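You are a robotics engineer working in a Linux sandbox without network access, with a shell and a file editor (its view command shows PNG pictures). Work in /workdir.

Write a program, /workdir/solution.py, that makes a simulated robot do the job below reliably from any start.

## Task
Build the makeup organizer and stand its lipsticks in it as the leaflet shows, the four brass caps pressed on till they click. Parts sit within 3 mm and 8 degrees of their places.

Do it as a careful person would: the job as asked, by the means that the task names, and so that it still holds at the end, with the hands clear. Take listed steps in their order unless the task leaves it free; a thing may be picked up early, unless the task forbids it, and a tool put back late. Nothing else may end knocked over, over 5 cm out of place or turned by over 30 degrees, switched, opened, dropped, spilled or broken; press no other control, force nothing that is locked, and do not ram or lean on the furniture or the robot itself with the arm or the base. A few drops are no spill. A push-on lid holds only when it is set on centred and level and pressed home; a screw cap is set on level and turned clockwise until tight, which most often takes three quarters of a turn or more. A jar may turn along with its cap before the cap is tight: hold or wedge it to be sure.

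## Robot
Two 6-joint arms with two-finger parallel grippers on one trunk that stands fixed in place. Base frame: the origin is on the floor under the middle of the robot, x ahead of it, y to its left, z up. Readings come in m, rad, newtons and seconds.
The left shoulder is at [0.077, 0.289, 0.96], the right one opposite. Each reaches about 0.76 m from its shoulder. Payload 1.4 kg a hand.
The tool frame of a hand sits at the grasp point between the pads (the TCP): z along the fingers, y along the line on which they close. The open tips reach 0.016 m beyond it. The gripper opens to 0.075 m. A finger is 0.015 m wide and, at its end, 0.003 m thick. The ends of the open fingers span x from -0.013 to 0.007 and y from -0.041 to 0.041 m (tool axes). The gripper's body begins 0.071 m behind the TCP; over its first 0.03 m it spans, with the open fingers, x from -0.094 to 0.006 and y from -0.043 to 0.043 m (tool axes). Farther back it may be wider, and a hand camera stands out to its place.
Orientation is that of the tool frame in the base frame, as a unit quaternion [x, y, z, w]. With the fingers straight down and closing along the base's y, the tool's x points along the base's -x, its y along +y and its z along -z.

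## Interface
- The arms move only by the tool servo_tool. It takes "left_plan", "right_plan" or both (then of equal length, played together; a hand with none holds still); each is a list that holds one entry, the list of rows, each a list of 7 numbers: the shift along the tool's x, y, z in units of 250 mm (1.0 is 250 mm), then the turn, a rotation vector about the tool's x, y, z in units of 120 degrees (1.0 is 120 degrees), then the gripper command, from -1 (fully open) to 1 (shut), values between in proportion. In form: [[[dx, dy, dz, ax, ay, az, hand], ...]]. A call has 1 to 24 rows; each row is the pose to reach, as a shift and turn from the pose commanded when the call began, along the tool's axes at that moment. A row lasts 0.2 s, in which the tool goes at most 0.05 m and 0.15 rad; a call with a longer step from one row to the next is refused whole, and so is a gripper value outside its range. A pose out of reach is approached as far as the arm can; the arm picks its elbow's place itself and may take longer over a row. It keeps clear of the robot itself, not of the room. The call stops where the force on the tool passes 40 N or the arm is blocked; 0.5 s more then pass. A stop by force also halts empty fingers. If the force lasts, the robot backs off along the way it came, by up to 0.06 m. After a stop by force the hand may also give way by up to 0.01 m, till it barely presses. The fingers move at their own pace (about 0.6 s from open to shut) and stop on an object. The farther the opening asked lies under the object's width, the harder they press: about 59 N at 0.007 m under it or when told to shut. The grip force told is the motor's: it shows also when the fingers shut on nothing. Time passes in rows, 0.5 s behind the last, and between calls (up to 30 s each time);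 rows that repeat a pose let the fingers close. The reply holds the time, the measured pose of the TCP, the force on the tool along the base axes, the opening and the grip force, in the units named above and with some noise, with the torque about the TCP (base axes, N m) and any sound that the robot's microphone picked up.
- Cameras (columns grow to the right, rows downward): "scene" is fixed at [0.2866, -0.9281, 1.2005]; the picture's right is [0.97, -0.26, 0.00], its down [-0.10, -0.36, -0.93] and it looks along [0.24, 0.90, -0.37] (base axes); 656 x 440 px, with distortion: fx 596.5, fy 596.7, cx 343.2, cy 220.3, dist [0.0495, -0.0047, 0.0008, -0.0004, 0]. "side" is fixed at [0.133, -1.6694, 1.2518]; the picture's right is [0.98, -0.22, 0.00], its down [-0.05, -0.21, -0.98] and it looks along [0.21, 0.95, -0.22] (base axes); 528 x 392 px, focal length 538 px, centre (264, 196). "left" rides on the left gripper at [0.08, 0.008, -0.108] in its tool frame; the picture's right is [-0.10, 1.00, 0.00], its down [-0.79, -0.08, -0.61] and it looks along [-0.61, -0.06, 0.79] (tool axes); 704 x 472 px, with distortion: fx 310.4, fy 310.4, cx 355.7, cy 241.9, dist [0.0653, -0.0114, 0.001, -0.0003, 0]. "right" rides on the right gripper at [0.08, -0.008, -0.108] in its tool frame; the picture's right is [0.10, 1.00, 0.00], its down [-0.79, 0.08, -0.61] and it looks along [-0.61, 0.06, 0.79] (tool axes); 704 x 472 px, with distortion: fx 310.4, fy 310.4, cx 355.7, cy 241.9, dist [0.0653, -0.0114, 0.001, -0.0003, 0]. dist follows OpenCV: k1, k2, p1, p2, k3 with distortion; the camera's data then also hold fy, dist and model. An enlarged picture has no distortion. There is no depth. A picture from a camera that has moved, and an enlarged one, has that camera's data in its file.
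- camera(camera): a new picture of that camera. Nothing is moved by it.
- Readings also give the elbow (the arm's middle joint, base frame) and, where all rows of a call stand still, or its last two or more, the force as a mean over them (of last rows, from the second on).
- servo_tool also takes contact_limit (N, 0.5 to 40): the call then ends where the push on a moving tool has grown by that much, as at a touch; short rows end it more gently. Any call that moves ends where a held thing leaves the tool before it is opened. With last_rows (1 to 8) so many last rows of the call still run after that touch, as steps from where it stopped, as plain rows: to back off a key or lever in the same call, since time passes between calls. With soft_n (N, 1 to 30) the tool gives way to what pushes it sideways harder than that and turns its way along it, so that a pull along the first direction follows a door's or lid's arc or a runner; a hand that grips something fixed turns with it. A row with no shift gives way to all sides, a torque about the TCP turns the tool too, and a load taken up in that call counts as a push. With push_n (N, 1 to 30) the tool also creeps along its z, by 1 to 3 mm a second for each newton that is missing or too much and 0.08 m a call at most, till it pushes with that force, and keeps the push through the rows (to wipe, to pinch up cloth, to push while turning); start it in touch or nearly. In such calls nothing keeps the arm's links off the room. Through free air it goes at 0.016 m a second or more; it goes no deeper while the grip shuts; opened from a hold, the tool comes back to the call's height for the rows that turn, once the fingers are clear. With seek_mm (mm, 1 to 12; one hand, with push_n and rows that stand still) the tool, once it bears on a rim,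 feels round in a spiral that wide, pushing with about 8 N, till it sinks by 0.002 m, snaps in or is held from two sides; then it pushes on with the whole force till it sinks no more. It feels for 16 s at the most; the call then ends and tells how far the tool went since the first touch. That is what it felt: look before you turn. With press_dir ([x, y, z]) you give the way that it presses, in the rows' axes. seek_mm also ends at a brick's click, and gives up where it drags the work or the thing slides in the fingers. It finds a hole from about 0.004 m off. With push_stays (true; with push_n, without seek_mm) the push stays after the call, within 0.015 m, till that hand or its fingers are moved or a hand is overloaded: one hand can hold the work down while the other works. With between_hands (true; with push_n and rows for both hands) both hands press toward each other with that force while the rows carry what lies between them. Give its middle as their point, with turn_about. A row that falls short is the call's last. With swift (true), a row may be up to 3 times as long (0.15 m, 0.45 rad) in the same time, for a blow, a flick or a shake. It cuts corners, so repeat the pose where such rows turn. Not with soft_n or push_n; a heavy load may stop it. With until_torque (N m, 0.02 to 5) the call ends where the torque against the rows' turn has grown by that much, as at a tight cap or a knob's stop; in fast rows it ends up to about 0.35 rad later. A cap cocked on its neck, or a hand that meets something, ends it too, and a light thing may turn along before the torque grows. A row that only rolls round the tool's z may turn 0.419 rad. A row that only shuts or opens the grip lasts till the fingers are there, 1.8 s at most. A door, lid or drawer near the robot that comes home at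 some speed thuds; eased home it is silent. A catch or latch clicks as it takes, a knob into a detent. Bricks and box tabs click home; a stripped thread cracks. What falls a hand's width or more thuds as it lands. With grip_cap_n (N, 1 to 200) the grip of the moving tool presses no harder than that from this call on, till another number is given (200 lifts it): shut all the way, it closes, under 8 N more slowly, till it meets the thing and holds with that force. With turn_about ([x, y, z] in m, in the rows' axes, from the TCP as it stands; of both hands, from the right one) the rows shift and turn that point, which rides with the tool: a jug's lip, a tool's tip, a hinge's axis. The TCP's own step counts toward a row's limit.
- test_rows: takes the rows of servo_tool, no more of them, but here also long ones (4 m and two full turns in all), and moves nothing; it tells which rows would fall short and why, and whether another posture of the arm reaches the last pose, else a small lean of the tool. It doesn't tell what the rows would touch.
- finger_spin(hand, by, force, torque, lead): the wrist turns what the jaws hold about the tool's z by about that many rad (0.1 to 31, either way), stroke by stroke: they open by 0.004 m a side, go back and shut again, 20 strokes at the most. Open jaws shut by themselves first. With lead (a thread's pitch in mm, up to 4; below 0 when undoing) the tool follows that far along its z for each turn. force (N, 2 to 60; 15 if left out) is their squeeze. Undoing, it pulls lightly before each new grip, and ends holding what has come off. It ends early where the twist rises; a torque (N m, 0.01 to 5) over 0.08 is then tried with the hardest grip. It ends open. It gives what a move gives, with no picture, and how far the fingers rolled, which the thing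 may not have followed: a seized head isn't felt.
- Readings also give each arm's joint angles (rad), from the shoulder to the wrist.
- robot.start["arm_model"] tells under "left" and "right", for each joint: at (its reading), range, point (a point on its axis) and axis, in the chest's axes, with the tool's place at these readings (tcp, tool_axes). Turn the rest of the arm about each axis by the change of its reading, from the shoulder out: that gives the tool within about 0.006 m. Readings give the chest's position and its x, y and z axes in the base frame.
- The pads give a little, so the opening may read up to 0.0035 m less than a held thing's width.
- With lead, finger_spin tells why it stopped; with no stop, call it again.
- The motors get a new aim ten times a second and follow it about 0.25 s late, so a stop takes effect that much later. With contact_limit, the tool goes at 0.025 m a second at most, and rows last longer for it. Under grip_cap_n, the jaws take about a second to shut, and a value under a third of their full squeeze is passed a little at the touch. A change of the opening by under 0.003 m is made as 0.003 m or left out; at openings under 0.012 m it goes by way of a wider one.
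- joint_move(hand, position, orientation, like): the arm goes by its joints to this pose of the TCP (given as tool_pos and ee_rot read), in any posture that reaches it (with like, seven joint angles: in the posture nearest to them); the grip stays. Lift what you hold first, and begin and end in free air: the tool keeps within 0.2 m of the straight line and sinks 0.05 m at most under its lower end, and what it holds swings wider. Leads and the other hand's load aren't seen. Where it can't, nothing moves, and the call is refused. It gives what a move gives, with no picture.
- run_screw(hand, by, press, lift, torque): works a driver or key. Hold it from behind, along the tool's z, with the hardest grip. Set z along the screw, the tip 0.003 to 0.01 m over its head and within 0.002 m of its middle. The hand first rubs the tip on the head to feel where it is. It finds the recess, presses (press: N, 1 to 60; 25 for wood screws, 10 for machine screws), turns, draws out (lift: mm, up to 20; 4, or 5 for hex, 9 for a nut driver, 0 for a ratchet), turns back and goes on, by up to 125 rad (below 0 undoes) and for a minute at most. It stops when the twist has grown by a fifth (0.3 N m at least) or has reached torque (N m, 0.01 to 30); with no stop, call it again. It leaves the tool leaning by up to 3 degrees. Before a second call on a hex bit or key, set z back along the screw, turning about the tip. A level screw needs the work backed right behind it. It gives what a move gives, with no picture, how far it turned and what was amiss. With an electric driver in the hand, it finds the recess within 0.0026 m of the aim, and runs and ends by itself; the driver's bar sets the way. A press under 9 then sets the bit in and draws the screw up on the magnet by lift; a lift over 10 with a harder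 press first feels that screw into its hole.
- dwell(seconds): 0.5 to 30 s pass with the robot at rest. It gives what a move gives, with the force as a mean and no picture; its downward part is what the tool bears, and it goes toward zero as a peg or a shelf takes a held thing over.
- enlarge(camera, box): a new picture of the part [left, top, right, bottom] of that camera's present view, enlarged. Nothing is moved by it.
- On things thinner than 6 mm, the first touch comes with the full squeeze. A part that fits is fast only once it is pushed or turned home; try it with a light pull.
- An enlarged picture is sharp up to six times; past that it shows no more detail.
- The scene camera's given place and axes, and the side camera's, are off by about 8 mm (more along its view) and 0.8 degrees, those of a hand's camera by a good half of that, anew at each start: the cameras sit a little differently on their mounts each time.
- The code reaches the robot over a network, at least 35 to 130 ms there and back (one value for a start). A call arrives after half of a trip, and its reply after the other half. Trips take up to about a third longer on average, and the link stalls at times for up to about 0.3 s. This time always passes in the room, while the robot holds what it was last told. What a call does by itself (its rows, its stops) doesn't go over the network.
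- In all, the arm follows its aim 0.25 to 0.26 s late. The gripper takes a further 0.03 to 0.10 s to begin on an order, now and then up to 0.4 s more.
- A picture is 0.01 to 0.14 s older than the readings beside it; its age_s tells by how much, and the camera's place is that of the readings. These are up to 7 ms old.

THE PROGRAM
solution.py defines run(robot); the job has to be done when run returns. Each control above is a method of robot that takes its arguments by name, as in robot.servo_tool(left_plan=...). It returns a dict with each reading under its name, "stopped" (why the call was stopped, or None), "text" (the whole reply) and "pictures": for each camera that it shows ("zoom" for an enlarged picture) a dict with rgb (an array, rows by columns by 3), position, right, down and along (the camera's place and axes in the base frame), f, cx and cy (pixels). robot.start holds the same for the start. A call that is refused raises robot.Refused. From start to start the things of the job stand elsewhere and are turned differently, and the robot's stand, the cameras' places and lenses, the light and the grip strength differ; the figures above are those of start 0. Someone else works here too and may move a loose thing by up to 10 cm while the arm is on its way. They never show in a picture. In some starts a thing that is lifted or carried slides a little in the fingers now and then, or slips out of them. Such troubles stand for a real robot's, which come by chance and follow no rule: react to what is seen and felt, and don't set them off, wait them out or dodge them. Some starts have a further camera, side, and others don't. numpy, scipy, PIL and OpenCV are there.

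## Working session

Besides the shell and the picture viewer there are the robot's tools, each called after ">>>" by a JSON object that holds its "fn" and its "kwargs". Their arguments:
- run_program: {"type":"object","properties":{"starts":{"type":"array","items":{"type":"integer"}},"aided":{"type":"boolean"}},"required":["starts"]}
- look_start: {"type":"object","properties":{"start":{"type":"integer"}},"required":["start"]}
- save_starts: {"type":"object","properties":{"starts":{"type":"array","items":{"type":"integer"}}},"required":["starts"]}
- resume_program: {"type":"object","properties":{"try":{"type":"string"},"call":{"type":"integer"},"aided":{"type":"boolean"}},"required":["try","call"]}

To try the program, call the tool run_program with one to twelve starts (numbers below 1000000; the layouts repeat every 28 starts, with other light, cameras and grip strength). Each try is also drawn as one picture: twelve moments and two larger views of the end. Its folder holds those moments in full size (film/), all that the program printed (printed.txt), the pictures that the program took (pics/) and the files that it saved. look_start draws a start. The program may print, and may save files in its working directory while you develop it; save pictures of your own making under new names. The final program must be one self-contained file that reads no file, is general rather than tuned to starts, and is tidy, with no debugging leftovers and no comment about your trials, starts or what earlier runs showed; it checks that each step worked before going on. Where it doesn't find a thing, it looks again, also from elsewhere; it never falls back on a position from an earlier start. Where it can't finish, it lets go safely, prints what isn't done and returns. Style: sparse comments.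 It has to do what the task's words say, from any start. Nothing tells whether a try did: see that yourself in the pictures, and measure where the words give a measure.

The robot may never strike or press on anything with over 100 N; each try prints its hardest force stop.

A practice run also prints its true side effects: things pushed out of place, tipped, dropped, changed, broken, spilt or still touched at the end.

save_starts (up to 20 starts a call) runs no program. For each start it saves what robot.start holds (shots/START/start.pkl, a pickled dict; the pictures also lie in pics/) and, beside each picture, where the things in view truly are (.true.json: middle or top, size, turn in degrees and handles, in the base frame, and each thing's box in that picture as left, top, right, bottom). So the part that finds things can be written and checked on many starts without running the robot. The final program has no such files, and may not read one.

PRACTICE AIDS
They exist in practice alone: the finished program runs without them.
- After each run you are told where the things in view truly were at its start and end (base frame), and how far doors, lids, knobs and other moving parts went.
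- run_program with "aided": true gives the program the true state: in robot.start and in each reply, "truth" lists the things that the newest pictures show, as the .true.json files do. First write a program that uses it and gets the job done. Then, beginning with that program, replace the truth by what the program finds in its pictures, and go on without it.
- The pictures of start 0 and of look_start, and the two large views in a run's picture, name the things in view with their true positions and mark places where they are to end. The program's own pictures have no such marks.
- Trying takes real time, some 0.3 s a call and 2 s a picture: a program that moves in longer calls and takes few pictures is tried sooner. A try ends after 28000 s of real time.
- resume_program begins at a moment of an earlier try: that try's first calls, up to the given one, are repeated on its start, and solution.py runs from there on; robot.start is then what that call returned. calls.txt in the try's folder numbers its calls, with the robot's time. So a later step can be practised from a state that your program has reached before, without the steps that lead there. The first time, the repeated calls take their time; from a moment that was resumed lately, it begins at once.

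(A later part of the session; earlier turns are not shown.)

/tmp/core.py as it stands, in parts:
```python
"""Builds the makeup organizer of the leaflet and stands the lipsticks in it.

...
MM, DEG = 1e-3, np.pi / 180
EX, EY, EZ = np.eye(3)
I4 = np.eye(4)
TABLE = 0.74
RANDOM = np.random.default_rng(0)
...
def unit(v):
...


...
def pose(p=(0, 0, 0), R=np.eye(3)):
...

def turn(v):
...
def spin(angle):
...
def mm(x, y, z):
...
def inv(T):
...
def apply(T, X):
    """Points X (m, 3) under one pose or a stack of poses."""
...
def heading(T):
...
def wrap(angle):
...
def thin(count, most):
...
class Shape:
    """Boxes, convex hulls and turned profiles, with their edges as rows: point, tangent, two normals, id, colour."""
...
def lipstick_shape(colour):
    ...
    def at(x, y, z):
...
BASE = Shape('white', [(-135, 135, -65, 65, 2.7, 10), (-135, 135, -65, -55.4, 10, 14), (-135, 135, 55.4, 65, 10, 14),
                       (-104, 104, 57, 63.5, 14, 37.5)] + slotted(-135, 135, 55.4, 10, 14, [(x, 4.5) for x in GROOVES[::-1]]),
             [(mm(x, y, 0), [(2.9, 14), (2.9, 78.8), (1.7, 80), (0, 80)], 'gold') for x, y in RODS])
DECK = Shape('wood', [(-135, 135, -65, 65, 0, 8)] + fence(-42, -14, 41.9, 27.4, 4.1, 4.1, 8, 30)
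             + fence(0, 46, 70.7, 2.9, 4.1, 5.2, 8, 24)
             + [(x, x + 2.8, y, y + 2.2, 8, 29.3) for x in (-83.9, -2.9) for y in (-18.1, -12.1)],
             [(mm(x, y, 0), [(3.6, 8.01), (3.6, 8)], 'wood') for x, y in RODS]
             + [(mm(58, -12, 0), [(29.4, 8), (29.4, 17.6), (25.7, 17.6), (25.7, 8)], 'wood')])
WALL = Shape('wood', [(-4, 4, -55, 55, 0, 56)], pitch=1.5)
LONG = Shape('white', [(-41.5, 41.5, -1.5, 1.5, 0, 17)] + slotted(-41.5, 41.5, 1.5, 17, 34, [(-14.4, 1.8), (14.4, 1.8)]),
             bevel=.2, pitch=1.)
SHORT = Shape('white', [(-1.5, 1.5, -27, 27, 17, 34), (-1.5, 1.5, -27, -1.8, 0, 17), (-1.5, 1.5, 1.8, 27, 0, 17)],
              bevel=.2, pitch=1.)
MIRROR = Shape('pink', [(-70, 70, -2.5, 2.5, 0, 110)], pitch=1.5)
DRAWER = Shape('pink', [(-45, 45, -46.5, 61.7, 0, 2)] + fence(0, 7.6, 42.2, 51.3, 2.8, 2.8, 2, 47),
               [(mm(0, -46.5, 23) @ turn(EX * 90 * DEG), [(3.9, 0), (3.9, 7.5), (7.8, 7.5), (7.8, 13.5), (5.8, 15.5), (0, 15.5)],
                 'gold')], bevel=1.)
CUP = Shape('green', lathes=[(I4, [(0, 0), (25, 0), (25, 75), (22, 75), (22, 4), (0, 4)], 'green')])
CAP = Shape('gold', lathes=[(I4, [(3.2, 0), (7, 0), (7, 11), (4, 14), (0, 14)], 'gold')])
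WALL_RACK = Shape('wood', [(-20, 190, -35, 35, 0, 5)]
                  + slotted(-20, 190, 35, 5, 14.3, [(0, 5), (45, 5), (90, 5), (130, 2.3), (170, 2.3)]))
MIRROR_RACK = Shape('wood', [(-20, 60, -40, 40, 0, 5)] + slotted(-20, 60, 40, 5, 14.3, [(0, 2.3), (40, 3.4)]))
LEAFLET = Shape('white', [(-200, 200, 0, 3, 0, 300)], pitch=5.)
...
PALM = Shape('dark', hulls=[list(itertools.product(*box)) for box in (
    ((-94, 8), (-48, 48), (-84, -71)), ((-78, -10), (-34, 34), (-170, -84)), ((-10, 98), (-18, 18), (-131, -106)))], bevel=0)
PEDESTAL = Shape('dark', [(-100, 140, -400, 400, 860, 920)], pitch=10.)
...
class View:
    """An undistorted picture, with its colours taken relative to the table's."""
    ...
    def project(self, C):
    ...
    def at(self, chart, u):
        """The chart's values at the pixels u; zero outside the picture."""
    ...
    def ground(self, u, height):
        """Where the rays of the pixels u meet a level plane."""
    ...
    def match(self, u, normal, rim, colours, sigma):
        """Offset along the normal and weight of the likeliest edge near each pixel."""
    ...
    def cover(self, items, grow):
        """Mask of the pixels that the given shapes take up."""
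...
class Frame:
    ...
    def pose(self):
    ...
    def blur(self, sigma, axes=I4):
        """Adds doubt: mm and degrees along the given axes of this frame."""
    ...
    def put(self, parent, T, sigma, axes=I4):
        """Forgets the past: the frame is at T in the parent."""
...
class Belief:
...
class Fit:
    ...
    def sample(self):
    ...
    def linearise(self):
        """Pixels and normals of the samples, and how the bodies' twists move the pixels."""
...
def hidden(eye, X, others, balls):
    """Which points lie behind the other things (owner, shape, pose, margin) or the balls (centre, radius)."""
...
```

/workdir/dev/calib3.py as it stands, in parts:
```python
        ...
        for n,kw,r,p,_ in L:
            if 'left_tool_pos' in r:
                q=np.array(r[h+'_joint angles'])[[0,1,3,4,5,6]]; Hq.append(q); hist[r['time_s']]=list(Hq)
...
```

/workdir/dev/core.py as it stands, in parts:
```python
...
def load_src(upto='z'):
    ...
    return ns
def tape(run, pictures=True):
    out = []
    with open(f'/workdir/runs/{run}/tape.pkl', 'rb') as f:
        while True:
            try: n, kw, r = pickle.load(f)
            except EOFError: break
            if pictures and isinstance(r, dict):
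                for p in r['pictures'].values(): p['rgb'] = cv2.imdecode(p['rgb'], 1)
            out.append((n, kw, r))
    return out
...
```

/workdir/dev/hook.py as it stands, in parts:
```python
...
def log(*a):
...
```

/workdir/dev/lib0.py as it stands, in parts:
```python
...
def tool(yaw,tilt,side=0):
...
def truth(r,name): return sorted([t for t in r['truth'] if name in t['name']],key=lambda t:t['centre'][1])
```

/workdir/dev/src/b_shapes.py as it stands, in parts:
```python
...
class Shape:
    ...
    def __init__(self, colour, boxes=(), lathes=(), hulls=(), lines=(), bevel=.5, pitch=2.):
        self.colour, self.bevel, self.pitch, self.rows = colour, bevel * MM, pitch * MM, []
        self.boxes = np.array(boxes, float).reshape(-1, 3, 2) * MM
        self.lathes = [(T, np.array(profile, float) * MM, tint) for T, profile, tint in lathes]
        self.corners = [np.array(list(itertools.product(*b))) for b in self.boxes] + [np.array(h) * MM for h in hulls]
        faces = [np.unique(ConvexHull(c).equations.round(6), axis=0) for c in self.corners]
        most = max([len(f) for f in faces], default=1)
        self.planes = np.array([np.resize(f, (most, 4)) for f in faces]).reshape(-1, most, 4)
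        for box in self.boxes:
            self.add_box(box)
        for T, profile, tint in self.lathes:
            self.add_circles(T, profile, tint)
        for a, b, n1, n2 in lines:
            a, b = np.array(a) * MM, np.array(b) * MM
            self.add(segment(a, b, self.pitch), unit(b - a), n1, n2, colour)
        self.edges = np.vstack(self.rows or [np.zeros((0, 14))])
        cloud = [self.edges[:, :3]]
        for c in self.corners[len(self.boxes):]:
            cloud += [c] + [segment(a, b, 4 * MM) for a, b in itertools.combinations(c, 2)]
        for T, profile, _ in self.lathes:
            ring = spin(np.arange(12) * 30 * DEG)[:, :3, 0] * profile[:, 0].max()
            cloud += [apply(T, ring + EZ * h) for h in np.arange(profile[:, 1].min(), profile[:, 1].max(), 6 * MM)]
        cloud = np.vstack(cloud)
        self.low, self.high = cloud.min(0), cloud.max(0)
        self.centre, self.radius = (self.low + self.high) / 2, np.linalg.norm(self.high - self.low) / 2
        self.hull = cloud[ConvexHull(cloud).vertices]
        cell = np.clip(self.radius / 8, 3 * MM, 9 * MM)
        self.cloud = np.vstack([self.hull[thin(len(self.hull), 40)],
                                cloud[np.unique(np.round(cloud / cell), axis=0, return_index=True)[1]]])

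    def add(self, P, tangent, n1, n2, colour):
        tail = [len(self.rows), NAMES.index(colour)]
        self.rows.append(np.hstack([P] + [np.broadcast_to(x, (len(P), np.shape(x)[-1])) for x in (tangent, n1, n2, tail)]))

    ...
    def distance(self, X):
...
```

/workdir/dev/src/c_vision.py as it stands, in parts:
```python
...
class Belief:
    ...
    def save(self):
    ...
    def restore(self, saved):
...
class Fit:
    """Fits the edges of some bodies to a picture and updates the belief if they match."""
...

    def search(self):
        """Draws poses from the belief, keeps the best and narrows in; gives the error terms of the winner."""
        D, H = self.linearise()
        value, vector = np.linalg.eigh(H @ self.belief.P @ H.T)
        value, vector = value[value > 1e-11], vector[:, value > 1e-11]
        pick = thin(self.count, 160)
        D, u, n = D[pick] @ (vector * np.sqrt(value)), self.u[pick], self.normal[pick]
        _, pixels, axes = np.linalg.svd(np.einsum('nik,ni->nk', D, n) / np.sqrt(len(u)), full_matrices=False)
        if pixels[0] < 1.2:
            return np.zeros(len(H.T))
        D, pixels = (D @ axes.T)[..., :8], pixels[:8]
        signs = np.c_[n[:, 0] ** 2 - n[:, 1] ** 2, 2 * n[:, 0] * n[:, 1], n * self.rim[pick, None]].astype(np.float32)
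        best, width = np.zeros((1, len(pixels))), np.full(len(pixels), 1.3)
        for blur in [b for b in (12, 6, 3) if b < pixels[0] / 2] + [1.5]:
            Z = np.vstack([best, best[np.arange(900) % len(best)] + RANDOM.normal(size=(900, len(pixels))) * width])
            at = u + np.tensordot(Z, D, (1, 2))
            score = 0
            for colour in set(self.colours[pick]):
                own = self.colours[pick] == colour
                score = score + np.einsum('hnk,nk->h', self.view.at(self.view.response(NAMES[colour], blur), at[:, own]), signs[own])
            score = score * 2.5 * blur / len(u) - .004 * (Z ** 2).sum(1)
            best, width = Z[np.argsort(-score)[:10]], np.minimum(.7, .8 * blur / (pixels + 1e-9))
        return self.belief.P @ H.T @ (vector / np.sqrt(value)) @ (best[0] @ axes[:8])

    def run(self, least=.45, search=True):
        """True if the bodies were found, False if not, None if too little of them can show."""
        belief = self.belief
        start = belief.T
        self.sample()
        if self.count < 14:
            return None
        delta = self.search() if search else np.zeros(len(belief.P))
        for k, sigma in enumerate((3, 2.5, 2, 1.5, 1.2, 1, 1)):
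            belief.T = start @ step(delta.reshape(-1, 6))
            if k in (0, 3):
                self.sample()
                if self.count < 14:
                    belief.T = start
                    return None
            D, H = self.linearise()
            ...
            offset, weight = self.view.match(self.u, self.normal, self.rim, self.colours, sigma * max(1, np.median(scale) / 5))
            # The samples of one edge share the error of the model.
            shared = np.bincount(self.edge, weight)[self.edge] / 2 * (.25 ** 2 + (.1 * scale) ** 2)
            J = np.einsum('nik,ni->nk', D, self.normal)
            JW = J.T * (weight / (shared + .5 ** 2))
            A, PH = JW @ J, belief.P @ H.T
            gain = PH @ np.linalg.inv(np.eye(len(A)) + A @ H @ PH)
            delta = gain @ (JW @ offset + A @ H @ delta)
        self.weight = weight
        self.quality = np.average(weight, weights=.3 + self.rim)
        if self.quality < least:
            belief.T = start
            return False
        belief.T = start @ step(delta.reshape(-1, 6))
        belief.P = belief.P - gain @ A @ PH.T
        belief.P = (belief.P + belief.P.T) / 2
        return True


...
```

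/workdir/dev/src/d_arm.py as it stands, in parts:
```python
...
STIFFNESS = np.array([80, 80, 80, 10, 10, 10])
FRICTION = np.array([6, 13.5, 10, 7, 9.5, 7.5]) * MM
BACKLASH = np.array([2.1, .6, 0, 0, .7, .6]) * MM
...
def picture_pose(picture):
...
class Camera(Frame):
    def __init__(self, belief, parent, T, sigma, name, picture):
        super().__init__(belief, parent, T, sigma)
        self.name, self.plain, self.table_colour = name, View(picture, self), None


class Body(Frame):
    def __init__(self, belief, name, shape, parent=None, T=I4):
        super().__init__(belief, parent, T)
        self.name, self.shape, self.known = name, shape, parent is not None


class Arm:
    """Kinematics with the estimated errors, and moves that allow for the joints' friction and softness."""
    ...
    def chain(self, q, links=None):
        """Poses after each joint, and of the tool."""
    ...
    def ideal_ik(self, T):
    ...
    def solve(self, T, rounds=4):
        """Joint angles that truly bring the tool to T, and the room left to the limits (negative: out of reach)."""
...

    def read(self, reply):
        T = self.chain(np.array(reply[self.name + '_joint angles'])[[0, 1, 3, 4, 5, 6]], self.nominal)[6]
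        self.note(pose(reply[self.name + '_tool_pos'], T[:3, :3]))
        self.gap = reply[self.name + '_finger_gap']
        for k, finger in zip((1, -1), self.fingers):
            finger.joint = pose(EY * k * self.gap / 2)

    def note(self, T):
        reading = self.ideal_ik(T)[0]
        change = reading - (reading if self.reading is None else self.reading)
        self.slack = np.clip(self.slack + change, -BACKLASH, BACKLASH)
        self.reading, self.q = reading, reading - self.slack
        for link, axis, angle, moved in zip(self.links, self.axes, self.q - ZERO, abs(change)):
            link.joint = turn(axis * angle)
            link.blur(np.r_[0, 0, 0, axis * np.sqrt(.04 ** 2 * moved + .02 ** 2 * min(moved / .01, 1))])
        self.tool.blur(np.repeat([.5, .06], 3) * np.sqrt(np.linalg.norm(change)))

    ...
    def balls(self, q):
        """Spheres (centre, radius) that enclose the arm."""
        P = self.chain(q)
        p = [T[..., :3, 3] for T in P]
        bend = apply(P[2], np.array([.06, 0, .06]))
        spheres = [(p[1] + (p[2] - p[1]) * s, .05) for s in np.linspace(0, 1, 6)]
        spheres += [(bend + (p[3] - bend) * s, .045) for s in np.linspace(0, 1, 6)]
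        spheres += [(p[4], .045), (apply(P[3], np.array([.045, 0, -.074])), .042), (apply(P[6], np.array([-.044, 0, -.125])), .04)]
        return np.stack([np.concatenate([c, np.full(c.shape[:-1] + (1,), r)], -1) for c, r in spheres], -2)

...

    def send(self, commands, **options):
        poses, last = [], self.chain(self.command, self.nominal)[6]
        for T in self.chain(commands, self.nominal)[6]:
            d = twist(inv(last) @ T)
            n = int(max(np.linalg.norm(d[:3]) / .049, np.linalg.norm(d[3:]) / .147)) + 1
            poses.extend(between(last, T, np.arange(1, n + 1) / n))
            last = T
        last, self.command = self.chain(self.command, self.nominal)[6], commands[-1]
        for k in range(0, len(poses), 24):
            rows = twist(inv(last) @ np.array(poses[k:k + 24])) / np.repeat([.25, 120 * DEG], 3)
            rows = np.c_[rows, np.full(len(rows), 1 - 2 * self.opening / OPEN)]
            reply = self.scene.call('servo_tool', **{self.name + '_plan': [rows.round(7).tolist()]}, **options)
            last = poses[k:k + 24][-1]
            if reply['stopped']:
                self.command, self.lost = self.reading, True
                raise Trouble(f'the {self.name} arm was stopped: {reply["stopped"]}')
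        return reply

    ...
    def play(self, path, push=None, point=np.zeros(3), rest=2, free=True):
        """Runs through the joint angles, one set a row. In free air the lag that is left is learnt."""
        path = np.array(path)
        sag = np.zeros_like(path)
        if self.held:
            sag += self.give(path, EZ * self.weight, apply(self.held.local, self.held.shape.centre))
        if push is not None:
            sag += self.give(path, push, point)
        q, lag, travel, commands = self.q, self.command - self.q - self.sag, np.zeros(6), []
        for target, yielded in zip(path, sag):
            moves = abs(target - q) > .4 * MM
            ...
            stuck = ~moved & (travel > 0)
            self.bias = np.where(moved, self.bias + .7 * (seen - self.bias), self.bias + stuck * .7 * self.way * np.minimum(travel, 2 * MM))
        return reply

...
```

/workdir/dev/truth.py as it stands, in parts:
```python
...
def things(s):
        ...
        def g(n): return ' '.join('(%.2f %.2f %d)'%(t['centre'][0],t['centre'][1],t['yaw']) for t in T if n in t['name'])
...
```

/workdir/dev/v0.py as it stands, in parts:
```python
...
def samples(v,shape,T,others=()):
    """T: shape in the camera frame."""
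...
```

View /tmp/m.png

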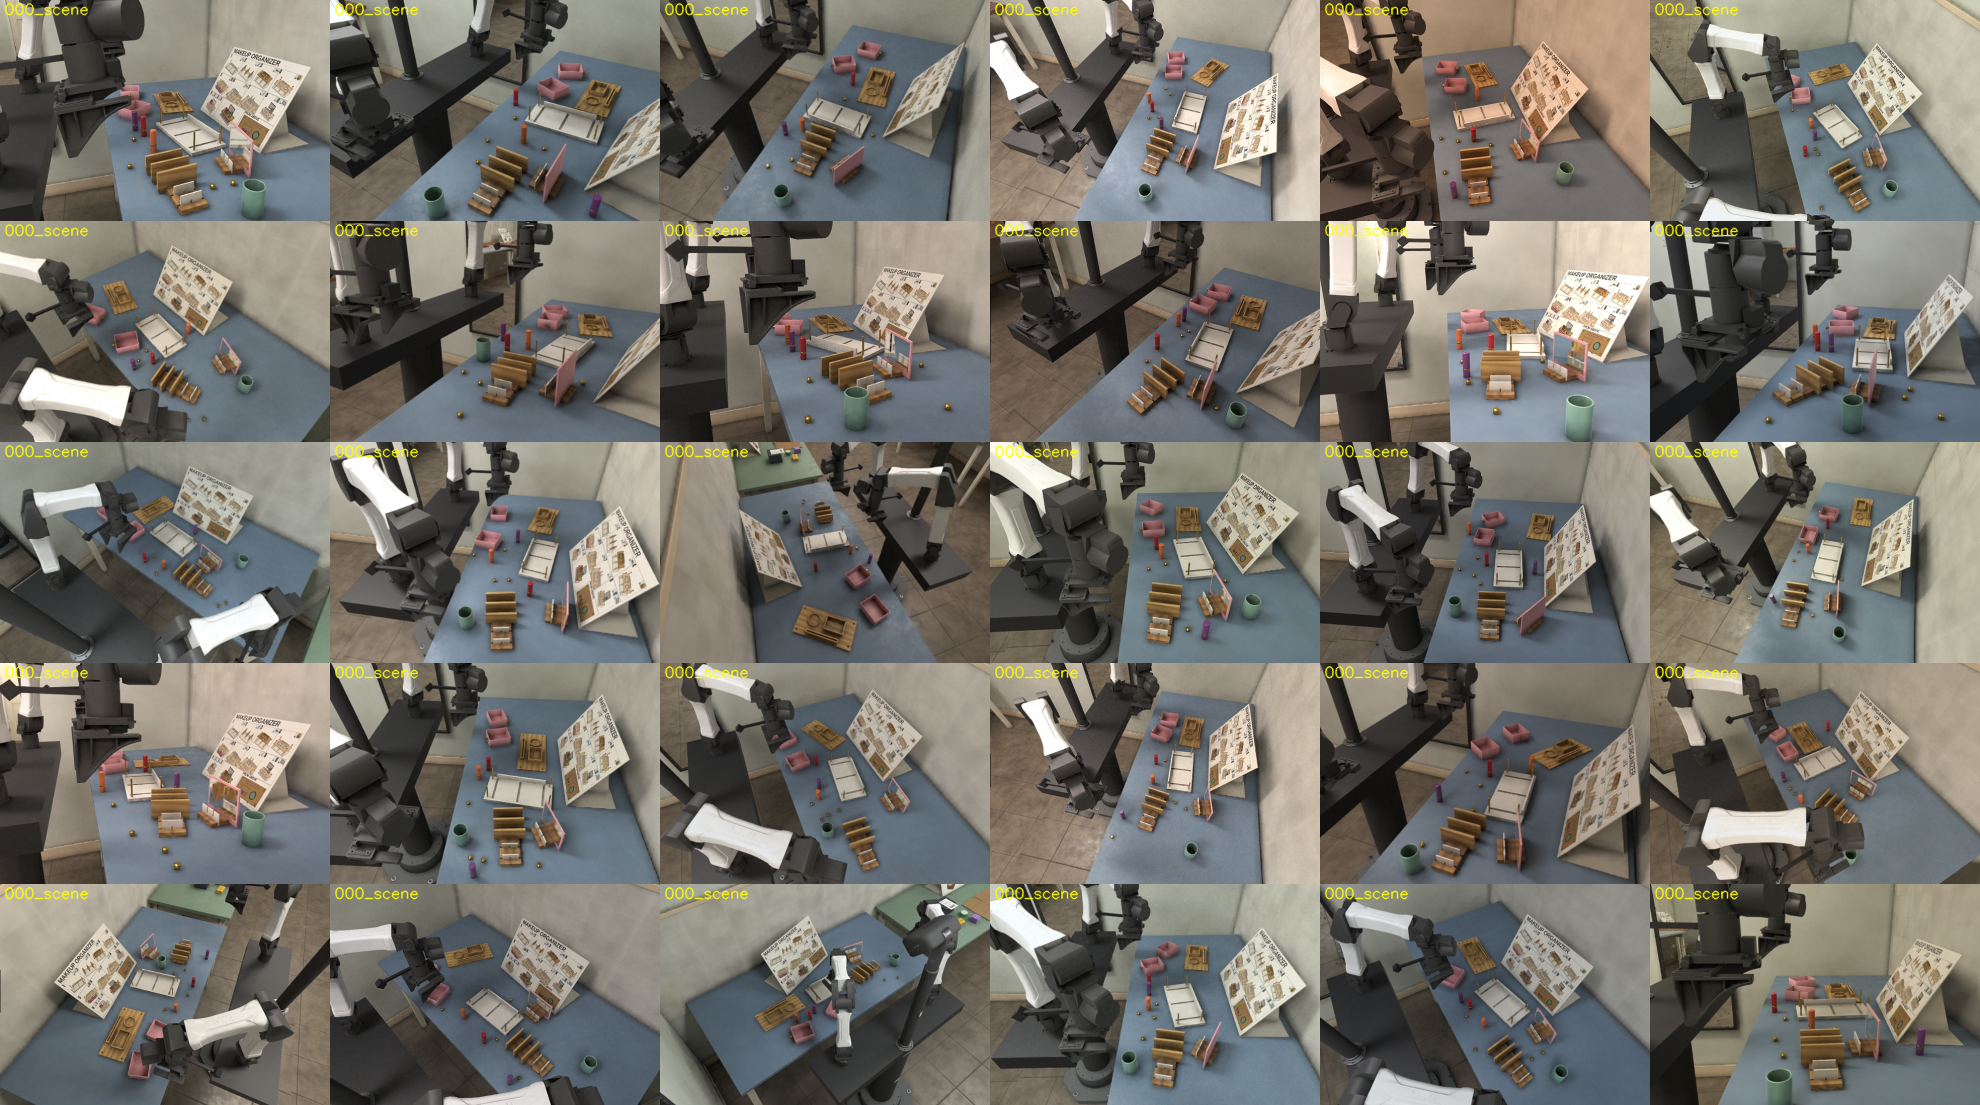

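```bash
cd /workdir; python - <<'E'
import re
p='dev/src/d_arm.py'; s=open(p).read()
s=s.replace("FRICTION = np.array([6, 13.5, 10, 7, 9.5, 7.5]) * MM","FRICTION = np.array([6, 13.8, 8.8, 5.4, 7, 6]) * MM")
old=s[s.index("    def read(self, reply):"):s.index("        self.gap = reply")]
new='''    def motion(self, q, point, links=None):
        """How each joint moves a point of the tool and turns the tool: (..., 6 joints, 6)."""
        P = self.chain(q, links)
        axes = np.stack([T[..., :3, :3] @ axis for T, axis in zip(P, self.axes)], -2)
        levers = np.stack([apply(P[6], point) - T[..., :3, 3] for T in P[:6]], -2)
        return np.concatenate([np.cross(axes, levers), axes], -1)

    def read(self, reply):
        """Merges the fine reading of the position with the coarse ones of the angles."""
        q = np.array(reply[self.name + '_joint angles'])[[0, 1, 3, 4, 5, 6]]
        T, trust = self.chain(q, self.nominal)[6], np.repeat([12, 1], 3)
        turned = Rotation.from_quat(reply[self.name + '_ee_rot']) * Rotation.from_matrix(T[:3, :3].T)
        error = np.r_[reply[self.name + '_tool_pos'] - T[:3, 3], turned.as_rotvec()] * trust
        J = self.motion(q, np.zeros(3), self.nominal) * trust
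        self.note(q + np.linalg.solve(J @ J.T + np.eye(6), J @ error))
'''
s=s.replace(old,new)
s=s.replace('''    def note(self, T):
        reading = self.ideal_ik(T)[0]
''','''    def note(self, reading):
''')
old=s[s.index("        P = self.chain(q)\n        at = apply(P[6], point)"):s.index("    def send(")]
s=s.replace(old,"        return self.motion(q, point)[..., :3] @ force / STIFFNESS\n\n")
s=s.replace("self.bias + .7 * (seen - self.bias), self.bias + stuck * .7 *","self.bias + .2 * (seen - self.bias), self.bias + stuck * .5 *")
open(p,'w').write(s)
E
cat > dev/src/e_scene.py <<'E'


# ---------------------------------------------------------------- the table and what is on it

ON_TABLE = np.array([1, 1, 0, 0, 0, 1])
IN_SLOT = (.5, 3, .3, .5, 7, .7)
LEANING = turn(EX * -30 * DEG)


class Scene:
    def __init__(self, robot):
        self.robot, self.belief, self.arms, self.bodies = robot, Belief(), [], []
        self.arms = [Arm(self, name) for name in ('left', 'right')]
        self.fixed = [Camera(self.belief, None, picture_pose(picture), [10, 10, 18, .9, .9, .9], name, picture)
                      for name, picture in robot.start['pictures'].items() if name in ('scene', 'side')]
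        self.leaflet = self.add('leaflet', LEAFLET)
        self.base, self.deck = self.add('base', BASE), self.add('deck', DECK)
        self.racks = [self.add('wall rack', WALL_RACK), self.add('mirror rack', MIRROR_RACK)]
        self.walls = [self.add('wall', WALL, self.racks[0], x) for x in (0, 45, 90)]
        self.shorts = [self.add('short divider', SHORT, self.racks[0], x) for x in (130, 170)]
        self.long, self.mirror = self.add('long divider', LONG, self.racks[1], 0), self.add('mirror', MIRROR, self.racks[1], 40)
        self.drawers = [self.add('drawer', DRAWER) for _ in range(2)]
        self.cup = self.add('cup', CUP)
        self.lipsticks = [self.add(colour + ' lipstick', lipstick_shape(colour)) for colour in ('red', 'purple', 'orange')]
        self.caps = [self.add('cap', CAP) for _ in range(4)]

    def add(self, name, shape, rack=None, x=0):
        body = Body(self.belief, name, shape)
        if rack:
            across = spin(-90 * DEG * (shape.high[0] > shape.high[1]))
            body.put(rack, mm(x, 0, 5) @ across, IN_SLOT, inv(across) @ mm(0, 0, 5))
        self.bodies.append(body)
        return body

    def family(self, body):
        return [body] + [b for child in self.bodies if child.parent is body for b in self.family(child)]

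    def call(self, name, **arguments):
        reply = getattr(self.robot, name)(**arguments)
        if 'left_tool_pos' in reply:
            for arm in self.arms:
                arm.read(reply)
        return reply

    def shoot(self, camera):
        picture = self.call('camera', camera=camera.name)['pictures'][camera.name]
        for arm in self.arms:
            if arm.camera is camera:
                arm.note(arm.ideal_ik(picture_pose(picture) @ inv(arm.mount))[0])
        view = View(picture, camera)
        if len(camera.samples) < 4:
            grid = np.stack(np.meshgrid(np.linspace(.36, .74, 30), np.linspace(-.5, .6, 60), TABLE), -1).reshape(-1, 3)
            grid = grid[~hidden(camera.pose()[:3, 3], grid, *self.blockers())]
            rgb = view.at(view.image * view.valid[..., None], view.project(apply(inv(camera.pose()), grid)))
            camera.samples.append(rgb[rgb.min(1) > 10])
            rgb = np.vstack(camera.samples)
            if len(rgb) > 30:
                blue = rgb[:, 2] / rgb[:, 0]
                camera.table_colour = np.median(rgb[blue > .93 * np.percentile(blue, 75)], axis=0)
        return view

    def blockers(self):
        others = [(b, b.shape, b.pose(), .7 * MM) for b in self.bodies if b.known] + [(None, PEDESTAL, I4, 5 * MM)]
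        for arm in self.arms:
            others += [(f, f.shape, f.pose(), 1.5 * MM) for f in arm.fingers] + [(None, PALM, arm.tool.pose(), 2 * MM)]
        return others, np.vstack([arm.balls(arm.q) for arm in self.arms])

    def open_pixels(self, view):
        """Mask of the pixels that nothing known accounts for."""
        others, balls = self.blockers()
        eye = view.camera.pose()[:3, 3]
        cube = Shape('dark', hulls=[list(itertools.product((-45, 45), repeat=3))])
        arms = [(cube, pose(b[:3])) for b in balls if np.linalg.norm(b[:3] - eye) > .2]
        return view.valid > view.cover([(shape, T) for _, shape, T, _ in others] + arms, 4)

    def guesses(self, view, body, free, rest):
        """Poses on the table at which the body and what it carries would fill a patch of their colours."""
        family, back = self.family(body), inv(view.camera.pose())
        places = [rest @ inv(body.pose()) @ b.pose() for b in family]
        inner = np.vstack([apply(T, b.shape.inner[thin(len(b.shape.inner), 20 + 60 // len(family))]) for b, T in zip(family, places)])
        hull = inner[ConvexHull(inner, qhull_options='QJ').vertices]
        hull = np.vstack([apply(T, b.shape.bulk) for b, T in zip(family, places)])
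        hull = hull[ConvexHull(hull).vertices]
        hull, centre, size = hull[thin(len(hull), 24)], inner.mean(0), np.linalg.norm(inner.std(0))
        like = np.max([view.like(b.shape.colour) for b in family], axis=0) * free
        fill = (like - .8 * view.like('table') - .3) * free
        u = np.argwhere(cv2.blur(like, (3, 3)) > .6)[:, ::-1]
        P = view.ground(u[RANDOM.permutation(len(u))[:1500]], TABLE + centre[2])
        P = P[(P[:, 0] > .15) & (P[:, 0] < 1) & (abs(P[:, 1]) < .9), :2]
        P = P[np.unique(np.round(P / (size / 3)), axis=0, return_index=True)[1]]
        if not len(P):
            return []
        round_ = rest is I4 and not len(body.shape.boxes)
        yaws = [0] if round_ else np.arange(18) * 20 * DEG
        Z = np.array([(*p, yaw) for p in P[thin(len(P), 1500 if round_ else 250)] for yaw in yaws])
        rose = spin(np.arange(16) * 22.5 * DEG)[:, :2, 0]

        def placed(Z):
            return pose(np.c_[Z[:, :2], np.full(len(Z), TABLE)]) @ spin(Z[:, 2]) @ pose(-centre * [1, 1, 0])

        def best(Z, margin, count):
            T = back @ placed(Z)
            rim = view.project(apply(T, hull))
            rim = np.take_along_axis(rim, (rim @ rose.T).argmax(1)[..., None], 1)
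            rim = np.concatenate([rim + margin * rose, (rim + np.roll(rim, 1, 1)) / 2 + margin * unit(rose + np.roll(rose, 1, 0))], 1)
            score = view.at(fill, view.project(apply(T, inner))).mean(1) / .7 - view.at(like, rim).mean(1)
            kept = []
            while len(kept) < count and score.max() > .1:
                z = Z[score.argmax()]
                kept.append([*z, score.max()])
                score[(np.linalg.norm(Z[:, :2] - z[:2], axis=1) < size) & (abs(wrap(Z[:, 2] - z[2])) < 40 * DEG)] = -9
            return np.reshape(kept, (-1, 4))

        Z = best(Z, 5, 10)
        for share in (.25, .12, .05):
            noise = RANDOM.normal(size=(120, 1, 3)) * share * [size, size, .8 * (not round_)] * (np.arange(120) > 0)[:, None, None]
            Z = best((Z[:, :3] + noise).reshape(-1, 3), 3, 8) if len(Z) else Z
        return [(z[3], T @ rest) for z, T in zip(Z, placed(Z)) if z[3] > max(.3, .7 * Z[0, 3])]
E
python - <<'E'
p='/workdir/dev/src/d_arm.py'; s=open(p).read()
s=s.replace("self.name, self.plain, self.table_colour = name, View(picture, self), None","self.name, self.plain, self.samples, self.table_colour = name, View(picture, self), [], np.array([95., 115, 140])")
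s=s.replace("self.name, self.shape, self.known = name, shape, parent is not None","self.name, self.shape, self.known = name, shape, False")
open(p,'w').write(s)
E
cat >> dev/core.py <<'E'
class Replay:
    class Refused(Exception): pass
    def __init__(s, run):
        s.tape = tape(run); s.start = s.tape[0][2]; s.k = 0
    def __getattr__(s, name):
        def call(**kw):
            s.k += 1; n, _, r = s.tape[s.k]; assert n == name, (n, name); return r
        return call
def overlay(ns, view, bodies, S, scale=1, colour=(0,255,0)):
    im = cv2.resize(view.image.astype(np.uint8)[..., ::-1].copy(), None, fx=scale, fy=scale, interpolation=cv2.INTER_CUBIC)
    bodies = list(bodies)
    if not bodies: return im
    f = ns['Fit'](view, bodies, S.blockers); f.sample()
    if f.count:
        f.linearise(); o, w = view.match(f.u, f.normal, f.rim, f.colours, 1.2)
        for u, k in zip(f.u, w): cv2.circle(im, tuple(np.rint(((u + .5) * scale - .5) * 8).astype(int)), 6, colour if k > .4 else (0,0,255), -1, cv2.LINE_AA, 3)
    return im
def sheet(name, ims, cols, w=640):
    h = int(w * 472 / 704); ims = [cv2.resize(i, (w, h), interpolation=cv2.INTER_AREA) for i in ims]
    while len(ims) % cols: ims.append(ims[0] * 0)
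    cv2.imwrite(name, np.vstack([np.hstack(ims[i:i + cols]) for i in range(0, len(ims), cols)]))
E
python - <<'E'
import sys; sys.path.insert(0,'/workdir/dev')
from truth import *
for t in things(1): print({k:v for k,v in t.items() if k!='box'})
E
```

```text
{'name': 'bamboo wall panel', 'centre': [0.491, -0.121, 0.773], 'size': [0.008, 0.11, 0.056], 'yaw': -88.0, 'tilt': 0, 'foot_top_z': [0.745, 0.801]}
{'name': 'bamboo wall panel', 'centre': [0.492, -0.166, 0.773], 'size': [0.008, 0.11, 0.056], 'yaw': -88.0, 'tilt': 0, 'foot_top_z': [0.745, 0.801]}
{'name': 'bamboo wall panel', 'centre': [0.494, -0.211, 0.773], 'size': [0.008, 0.11, 0.056], 'yaw': -88.0, 'tilt': 0, 'foot_top_z': [0.745, 0.801]}
{'name': 'brass rod cap', 'centre': [0.547, 0.002, 0.747], 'size': [0.014, 0.014, 0.014], 'yaw': 107.0, 'tilt': 0, 'foot_top_z': [0.74, 0.754]}
{'name': 'framed mirror panel', 'centre': [0.635, -0.128, 0.8], 'size': [0.14, 0.005, 0.11], 'yaw': -89.0, 'tilt': 0, 'foot_top_z': [0.745, 0.855]}
{'name': 'green brush cup', 'centre': [0.401, -0.368, 0.777], 'size': [0.05, 0.05, 0.075], 'yaw': -6.0, 'tilt': 0, 'foot_top_z': [0.74, 0.815]}
{'name': 'long divider', 'centre': [0.595, -0.128, 0.762], 'size': [0.003, 0.083, 0.034], 'yaw': 1.0, 'tilt': 0, 'foot_top_z': [0.745, 0.779]}
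{'name': 'orange lipstick tube', 'centre': [0.47, -0.003, 0.778], 'size': [0.021, 0.021, 0.076], 'yaw': 120.0, 'tilt': 0, 'foot_top_z': [0.74, 0.816]}
{'name': 'organizer base', 'centre': [0.552, 0.17, 0.78], 'size': [0.27, 0.13, 0.08], 'yaw': 4.0, 'tilt': 0, 'foot_top_z': [0.74, 0.82]}
{'name': 'organizer deck', 'centre': [0.612, 0.42, 0.755], 'size': [0.27, 0.13, 0.03], 'yaw': -89.0, 'tilt': 0, 'foot_top_z': [0.74, 0.77]}
{'name': 'purple lipstick tube', 'centre': [0.761, -0.158, 0.778], 'size': [0.021, 0.021, 0.076], 'yaw': 45.0, 'tilt': 0, 'foot_top_z': [0.74, 0.816]}
{'name': 'red lipstick tube', 'centre': [0.333, 0.185, 0.778], 'size': [0.021, 0.021, 0.076], 'yaw': 152.0, 'tilt': 0, 'foot_top_z': [0.74, 0.816]}
{'name': 'short divider', 'centre': [0.495, -0.251, 0.762], 'size': [0.003, 0.054, 0.034], 'yaw': -88.0, 'tilt': 0, 'foot_top_z': [0.745, 0.779]}
{'name': 'short divider', 'centre': [0.497, -0.291, 0.762], 'size': [0.003, 0.054, 0.034], 'yaw': -88.0, 'tilt': 0, 'foot_top_z': [0.745, 0.779]}
{'name': 'small pink drawer', 'centre': [0.42, 0.353, 0.763], 'size': [0.09, 0.124, 0.047], 'yaw': -112.0, 'tilt': 0, 'foot_top_z': [0.74, 0.787]}
{'name': 'small pink drawer', 'centre': [0.44, 0.547, 0.763], 'size': [0.09, 0.124, 0.047], 'yaw': 116.0, 'tilt': 0, 'foot_top_z': [0.74, 0.787]}
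```

```bash
cd /workdir; python - <<'E'
p='/workdir/dev/src/b_shapes.py'; s=open(p).read()
s=s.replace('''                                cloud[np.unique(np.round(cloud / cell), axis=0, return_index=True)[1]]])
''','''                                cloud[np.unique(np.round(cloud / cell), axis=0, return_index=True)[1]]])
        inner = RANDOM.uniform(self.low, self.high, (1500, 3))
        self.inner = inner[self.distance(inner) <= 0]
        self.bulk = np.vstack(self.corners or [self.hull])
''')
open(p,'w').write(s)
p='/workdir/dev/src/c_vision.py'; s=open(p).read()
s=s.replace("    def search(self):","    def search(self, reach):")
s=s.replace('''        D, pixels = (D @ axes.T)[..., :8], pixels[:8]
''','''        axes, pixels = axes[:8] * np.minimum(1, reach / (pixels[:8, None] + 1e-9)), np.minimum(pixels[:8], reach)
        D = D @ axes.T
''')
s=s.replace("(best[0] @ axes[:8])","(best[0] @ axes)")
s=s.replace("def run(self, least=.45, search=True):","def run(self, least=.45, reach=60):")
s=s.replace("delta = self.search() if search else np.zeros(len(belief.P))","delta = self.search(reach)")
s=s.replace('''        self.weight = weight
        self.quality = np.average(weight, weights=.3 + self.rim)
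''','''        sums = [np.bincount(self.owner, x, len(self.bodies)) for x in (weight * (.3 + self.rim), .3 + self.rim)]
        self.quality, self.qualities, self.amounts = sums[0].sum() / sums[1].sum(), sums[0] / (sums[1] + 1e-9), sums[1]
''')
open(p,'w').write(s)
p='/workdir/dev/src/e_scene.py'; s=open(p).read()
s=s.replace("        hull = inner[ConvexHull(inner, qhull_options='QJ').vertices]\n","")
s=s.replace("IN_SLOT = (.5, 3, .3, .5, 7, .7)","IN_SLOT = (.5, 2, .3, .4, 2, .5)")
s+='''
    def find(self, view, body, rests=(I4,)):
        """Looks for a body anywhere on the table."""
        family = self.family(body)
        before, saved, results = (body.parent, body.known), self.belief.save(), []
        for b in family:
            b.known = False
        free = self.open_pixels(view)
        guesses = [(*guess, rest) for rest in rests for guess in self.guesses(view, body, free, rest)]
        for b in family:
            b.known = True
        for score, T, rest in sorted(guesses, key=lambda g: -g[0])[:5]:
            self.belief.restore(saved)
            body.put(None, T, [100, 100, .2, .1, .1, 60 * bool(len(body.shape.boxes))], inv(rest))
            fit = Fit(view, family, self.blockers)
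            found = fit.run(.5, 6)
            log('   guess', body.name, round(score, 2), T[:2, 3], round(heading(T) / DEG), found, round(fit.quality, 2), fit.count)
            if found:
                results.append((fit.quality + score / 3, self.belief.save()))
        self.belief.restore(max(results, key=lambda r: r[0])[1] if results else saved)
        if not results:
            body.parent = before[0]
            for b in family:
                b.known = before[1]
        return bool(results)

    def look(self, camera):
        """Takes a picture and fits what is known to it. Gives the view and the bodies that were confirmed."""
        view = self.shoot(camera)
        C = np.array([apply(inv(camera.pose()) @ b.pose(), b.shape.centre) for b in self.bodies])
        shown = [b for b, c, u in zip(self.bodies, C, view.project(C)) if b.known and c[2] > 0
                 and (abs(u - [view.w / 2, view.h / 2]) < np.array([view.w, view.h]) / 2 + b.shape.radius / c[2] * view.f).all()]
        saved, seen = self.belief.save(), []
        if shown:
            fit = Fit(view, shown, self.blockers)
            if fit.run(0):
                seen = [b for b, q, n in zip(shown, fit.qualities, fit.amounts) if q > .4 and n > 6]
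                log('  look', camera.name, [(b.name[:6], round(q, 2), int(n)) for b, q, n in zip(shown, fit.qualities, fit.amounts) if n])
                if any(q <= .4 and n > 6 for q, n in zip(fit.qualities, fit.amounts)):
                    self.belief.restore(saved)
                    if seen and not Fit(view, seen, self.blockers).run():
                        seen = []
        return view, seen
'''
open(p,'w').write(s)
E
cat > /tmp/t1.py <<'E'
import sys,time; sys.path.insert(0,'/workdir/dev')
from core import *
import truth
ns=load_src(); globals().update(ns); verbose='-v' in sys.argv
ns['log']=lambda *a: verbose and print(*a)
for s in [int(x) for x in sys.argv[1:] if x.isdigit()]:
    R=Replay(f'009_start{s}'); S=Scene(R); ims=[]; t0=time.time()
    while R.k+1<len(R.tape):
        n,kw,r=R.tape[R.k+1]
        if n!='camera': S.call(n); continue
        cam={c.name:c for c in [a.camera for a in S.arms]+S.fixed}[kw['camera']]
        view,seen=S.look(cam)
        for b in S.bodies:
            if not b.known and b.parent is None:
                if S.find(view,b,[LEANING] if b is S.leaflet else [I4]) and verbose: print('FOUND',b.name)
        ims.append(overlay(ns,view,[b for b in S.bodies if b.known]+[f for a in S.arms for f in a.fingers],S))
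        if cam.name=='scene': break
    sheet(f'/tmp/m{s}.png',ims,3)
    tr=truth.things(s); print('start',s,'time %.1f'%(time.time()-t0))
    key={'base':'base','deck':'deck','wall':'wall','short divider':'short','long divider':'long','mirror':'mirror','drawer':'drawer','cup':'cup','red lipstick':'red','purple lipstick':'purple','orange lipstick':'orange','cap':'cap'}
    out=[]
    for b in S.bodies:
        if not b.known: out.append(b.name+' MISSING'); continue
        c=apply(b.pose(),b.shape.centre)
        if b.name in key:
            t=min((t for t in tr if key[b.name] in t['name']),key=lambda t:np.linalg.norm(c-t['centre']))
            out.append('%s %s %s'%(b.name[:6],((c-t['centre'])*1e3).round().astype(int),round(wrap(heading(b.pose())-t['yaw']*DEG)/DEG) if len(b.shape.boxes) else ''))
        else: out.append('%s %s %d'%(b.name,b.pose()[:2,3],heading(b.pose())/DEG))
    print('; '.join(out))
E
python /tmp/t1.py 1 -v
```

```text
   guess base 0.55 [0.57 0.14] -175 True 0.56 372
   guess base 0.53 [ 0.23 -0.11] -92 False 0.28 433
   guess base 0.53 [0.57 0.13] 4 True 0.84 339
   guess base 0.42 [ 0.25 -0.11] 102 False 0.18 328
FOUND base
   guess deck 0.48 [0.59 0.48] 92 False 0.32 486
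   guess deck 0.45 [0.6  0.42] -89 True 0.59 436
FOUND deck
   guess wall rack 0.67 [ 0.21 -0.13] 83 False 0.07 626
   guess wall rack 0.59 [0.19 0.05] -77 False 0.06 693
   guess mirror rack 0.88 [0.41 0.37] -124 False 0.32 268
   guess mirror rack 0.81 [0.45 0.34] -174 False 0.15 272
   guess mirror rack 0.79 [0.41 0.32] 90 False 0.15 366
   guess mirror rack 0.77 [0.39 0.36] -45 False 0.13 387
   guess mirror rack 0.7 [ 0.2  -0.08] 81 False 0.16 199
   guess drawer 0.89 [0.42 0.35] 69 True 0.71 306
   guess drawer 0.89 [0.41 0.36] -113 True 0.71 315
   guess drawer 0.78 [0.42 0.35] 156 False 0.46 285
   guess drawer 0.7 [0.42 0.35] -23 False 0.32 315
   guess drawer 0.63 [0.42 0.36] -160 False 0.21 281
FOUND drawer
   guess red lipstick 0.72 [0.32 0.19] 0 True 0.77 76
FOUND red lipstick
   guess cap 0.48 [ 0.35 -0.07] 0 True 0.72 30
   guess cap 0.46 [0.36 0.1 ] 0 True 0.71 26
   guess cap 0.4 [ 0.38 -0.17] 0 True 0.74 25
FOUND cap
   guess cap 0.46 [0.36 0.1 ] 0 True 0.7 26
   guess cap 0.39 [ 0.38 -0.17] 0 True 0.73 24
FOUND cap
   guess cap 0.45 [0.36 0.1 ] 0 True 0.71 25
FOUND cap
   guess cap 0.3 [0.53 0.  ] 0 False 0.45 24
  look left [('base', np.float64(0.86), 407), ('deck', np.float64(0.57), 402)]
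   guess leaflet 0.68 [0.96 0.24] 27 False 0.16 96
   guess leaflet 0.52 [1.08 0.49] 165 False 0.07 142
   guess leaflet 0.52 [0.76 0.18] 24 False 0.15 241
   guess wall rack 0.54 [ 0.47 -0.11] -76 False 0.39 425
   guess wall rack 0.5 [0.76 0.15] 77 False 0.2 424
   guess wall rack 0.48 [0.74 0.29] -40 False 0.14 371
   guess wall rack 0.45 [0.84 0.16] 121 False 0.18 403
   guess wall rack 0.43 [0.82 0.3 ] -123 False 0.14 448
   guess mirror rack 0.66 [0.77 0.23] -97 False 0.27 251
   guess mirror rack 0.61 [0.77 0.24] 175 False 0.14 199
   guess mirror rack 0.54 [0.97 0.27] -15 False 0.3 171
   guess mirror rack 0.54 [ 0.51 -0.17] 141 False 0.14 227
   guess mirror rack 0.53 [0.96 0.35] -90 False 0.2 256
   guess cup 0.49 [ 0.76 -0.61] 0 False 0.19 65
   guess cup 0.44 [ 0.74 -0.61] 0 False 0.26 44
   guess purple lipstick 0.5 [ 0.75 -0.15] 0 True 0.78 68
FOUND purple lipstick
   guess orange lipstick 0.47 [ 0.46 -0.  ] 0 True 0.6 124
FOUND orange lipstick
   guess cap 0.51 [0.53 0.01] 0 True 0.68 28
FOUND cap
  look left [('base', np.float64(0.73), 406), ('deck', np.float64(0.57), 545), ('drawer', np.float64(0.92), 73)]
   guess leaflet 0.62 [0.82 0.05] -22 False 0.17 170
   guess leaflet 0.59 [1.06 0.21] 144 False 0.29 157
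   guess leaflet 0.56 [ 1.   -0.01] -21 False 0.18 127
   guess leaflet 0.55 [0.8  0.13] -65 False 0.44 147
   guess leaflet 0.52 [0.63 0.93] -120 False 0.01 172
   guess wall rack 0.56 [1.04 0.95] -125 False 0.05 253
   guess wall rack 0.48 [0.88 0.12] -70 False 0.16 388
   guess wall rack 0.47 [ 0.95 -0.03] 116 False 0.2 387
   guess wall rack 0.47 [ 0.84 -0.03] 63 False 0.19 386
   guess wall rack 0.4 [0.68 0.99] -102 False 0.01 443
   guess mirror rack 0.79 [0.46 0.58] -154 False 0.21 202
   guess mirror rack 0.59 [0.99 0.2 ] 123 False 0.18 164
   guess mirror rack 0.56 [0.44 0.59] -113 False 0.1 217
   guess drawer 0.45 [0.42 0.55] 115 True 0.63 173
   guess drawer 0.43 [0.42 0.55] 22 False 0.36 190
   guess drawer 0.35 [0.4  0.55] -71 True 0.84 151
FOUND drawer
  look left [('base', np.float64(0.74), 532), ('deck', np.float64(0.56), 66), ('drawer', np.float64(0.77), 222), ('drawer', np.float64(0.7), 183), ('red li', np.float64(0.8), 88), ('orange', np.float64(0.32), 14), ('cap', np.float64(0.7), 25), ('cap', np.float64(0.61), 26)]
   guess leaflet 0.4 [0.82 0.08] 137 False 0.27 138
   guess leaflet 0.35 [0.71 0.19] 130 False 0.21 165
   guess leaflet 0.34 [0.52 0.92] -142 False 0.0 152
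   guess leaflet 0.31 [0.69 0.06] -28 False 0.37 111
   guess wall rack 0.7 [1.02 0.01] 151 False 0.15 184
   guess wall rack 0.58 [ 0.95 -0.07] 69 False 0.15 275
   guess wall rack 0.55 [ 1.05 -0.06] 127 False 0.27 246
   guess wall rack 0.55 [0.98 0.09] -116 False 0.2 306
   guess wall rack 0.52 [ 0.95 -0.07] 111 False 0.23 281
   guess mirror rack 0.7 [0.96 0.03] 152 False 0.15 67
   guess mirror rack 0.67 [0.92 0.06] -126 False 0.21 249
   guess mirror rack 0.66 [0.99 0.05] -163 False 0.16 45
   guess mirror rack 0.64 [0.91 0.04] -180 False 0.14 149
   guess mirror rack 0.63 [0.93 0.05] -13 False 0.24 98
  look right [('base', np.float64(0.79), 223), ('deck', np.float64(0.48), 180), ('drawer', np.float64(0.85), 135), ('red li', np.float64(0.82), 86), ('purple', np.float64(0.24), 22), ('orange', np.float64(0.6), 40), ('cap', np.float64(0.66), 24), ('cap', np.float64(0.65), 20), ('cap', np.float64(0.75), 22), ('cap', np.float64(0.51), 20)]
   guess wall rack 0.48 [0.91 0.85] -175 False 0.05 188
   guess wall rack 0.47 [0.79 0.79] 66 False 0.08 104
   guess wall rack 0.46 [0.77 0.9 ] -28 False 0.11 210
   guess wall rack 0.4 [0.88 1.  ] -97 False 0.09 123
   guess wall rack 0.39 [0.74 0.8 ] 18 False 0.1 152
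   guess mirror rack 0.63 [ 0.62 -0.11] -79 False 0.23 281
   guess mirror rack 0.56 [ 0.61 -0.13] -23 True 0.67 237
   guess mirror rack 0.56 [ 0.65 -0.16] 105 False 0.22 315
   guess mirror rack 0.55 [ 0.62 -0.13] -159 False 0.17 187
   guess mirror rack 0.49 [0.82 0.87] -150 False 0.1 71
FOUND mirror rack
   guess cup 0.3 [ 0.42 -0.39] 0 True 0.64 143
FOUND cup
  look right [('base', np.float64(0.8), 471), ('deck', np.float64(0.51), 267), ('mirror', np.float64(0.36), 119), ('long d', np.float64(0.71), 98), ('mirror', np.float64(0.88), 118), ('purple', np.float64(0.79), 44), ('orange', np.float64(0.6), 92), ('cap', np.float64(0.78), 23)]
   guess leaflet 0.56 [1.02 0.78] 66 False 0.04 145
   guess leaflet 0.56 [0.82 0.97] -119 False 0.08 108
   guess leaflet 0.52 [0.87 0.17] 59 None 0.0 3
   guess leaflet 0.51 [0.88 0.9 ] -79 False 0.12 100
   guess leaflet 0.48 [0.86 0.85] -151 False 0.17 140
   guess wall rack 0.65 [0.76 0.27] 0 False 0.18 311
   guess wall rack 0.6 [0.93 0.24] 157 False 0.18 279
   guess wall rack 0.47 [0.93 0.36] -131 False 0.18 236
  look right [('mirror', np.float64(0.35), 48), ('long d', np.float64(0.52), 29), ('mirror', np.float64(0.78), 72), ('purple', np.float64(0.83), 75)]
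   guess leaflet 0.51 [ 1.09 -0.13] 38 False 0.06 169
   guess leaflet 0.46 [ 1.   -0.86] 96 False 0.14 184
   guess leaflet 0.44 [ 0.96 -0.69] 140 False 0.11 145
   guess leaflet 0.44 [1.07 0.04] 176 False 0.28 182
   guess leaflet 0.44 [ 0.99 -0.21] 85 False 0.19 130
   guess wall rack 0.57 [ 0.75 -0.09] 35 False 0.09 310
   guess wall rack 0.41 [0.86 0.02] -121 False 0.13 219
  look right [('mirror', np.float64(0.31), 86), ('long d', np.float64(0.72), 84), ('mirror', np.float64(0.73), 121), ('cup', np.float64(0.77), 113), ('purple', np.float64(0.83), 51), ('cap', np.float64(0.77), 28), ('cap', np.float64(0.64), 27)]
   guess leaflet 0.37 [0.92 0.04] 53 False 0.25 118
   guess leaflet 0.34 [0.9  0.14] -124 False 0.44 54
   guess leaflet 0.3 [0.84 0.08] -172 False 0.27 78
   guess wall rack 0.63 [0.87 0.16] -30 False 0.15 348
   guess wall rack 0.56 [ 0.48 -0.13] -91 True 0.57 550
   guess wall rack 0.53 [1.02 0.09] 151 False 0.17 365
   guess wall rack 0.53 [0.95 0.22] -57 False 0.2 265
   guess wall rack 0.5 [0.99 0.07] 92 False 0.15 304
FOUND wall rack
  look scene [('base', np.float64(0.68), 389), ('deck', np.float64(0.52), 288), ('wall r', np.float64(0.32), 156), ('mirror', np.float64(0.33), 123), ('wall', np.float64(0.51), 62), ('wall', np.float64(0.54), 60), ('wall', np.float64(0.51), 75), ('short ', np.float64(0.77), 35), ('short ', np.float64(0.85), 41), ('long d', np.float64(0.55), 63), ('mirror', np.float64(0.87), 102), ('drawer', np.float64(0.62), 128), ('drawer', np.float64(0.61), 117), ('cup', np.float64(0.51), 90), ('red li', np.float64(0.79), 43), ('purple', np.float64(0.76), 64), ('orange', np.float64(0.63), 52), ('cap', np.float64(0.56), 18), ('cap', np.float64(0.59), 20), ('cap', np.float64(0.56), 20), ('cap', np.float64(0.68), 18)]
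   guess leaflet 0.74 [0.22 0.01] -76 False 0.25 263
   guess leaflet 0.52 [ 0.26 -0.5 ] -63 False 0.07 216
start 1 time 19.0
leaflet MISSING; base [-12 -11   1] 2; deck [-17  -9   0] 2; wall rack [ 0.48 -0.13] -86; mirror rack [ 0.59 -0.13] 1; wall [ -7 -13   0] 2; wall [ -5 -13   0] 1; wall [ -5 -13   0] 1; short  [ -4 -13   0] 1; short  [ -4 -13   0] 2; long d [ -7 -11   1] -89; mirror [ -7 -10   0] 1; drawer [-15 -13   1] 0; drawer [-33 -19   0] -179; cup [ -2 -15   0] ; red li [-13 -16   0] ; purple [-5 -8  0] ; orange [ -9 -14  -1] ; cap [-193  -83    0] ; cap [-160 -183    0] ; cap [-178   82    0] ; cap [ -8 -12   0] 
```

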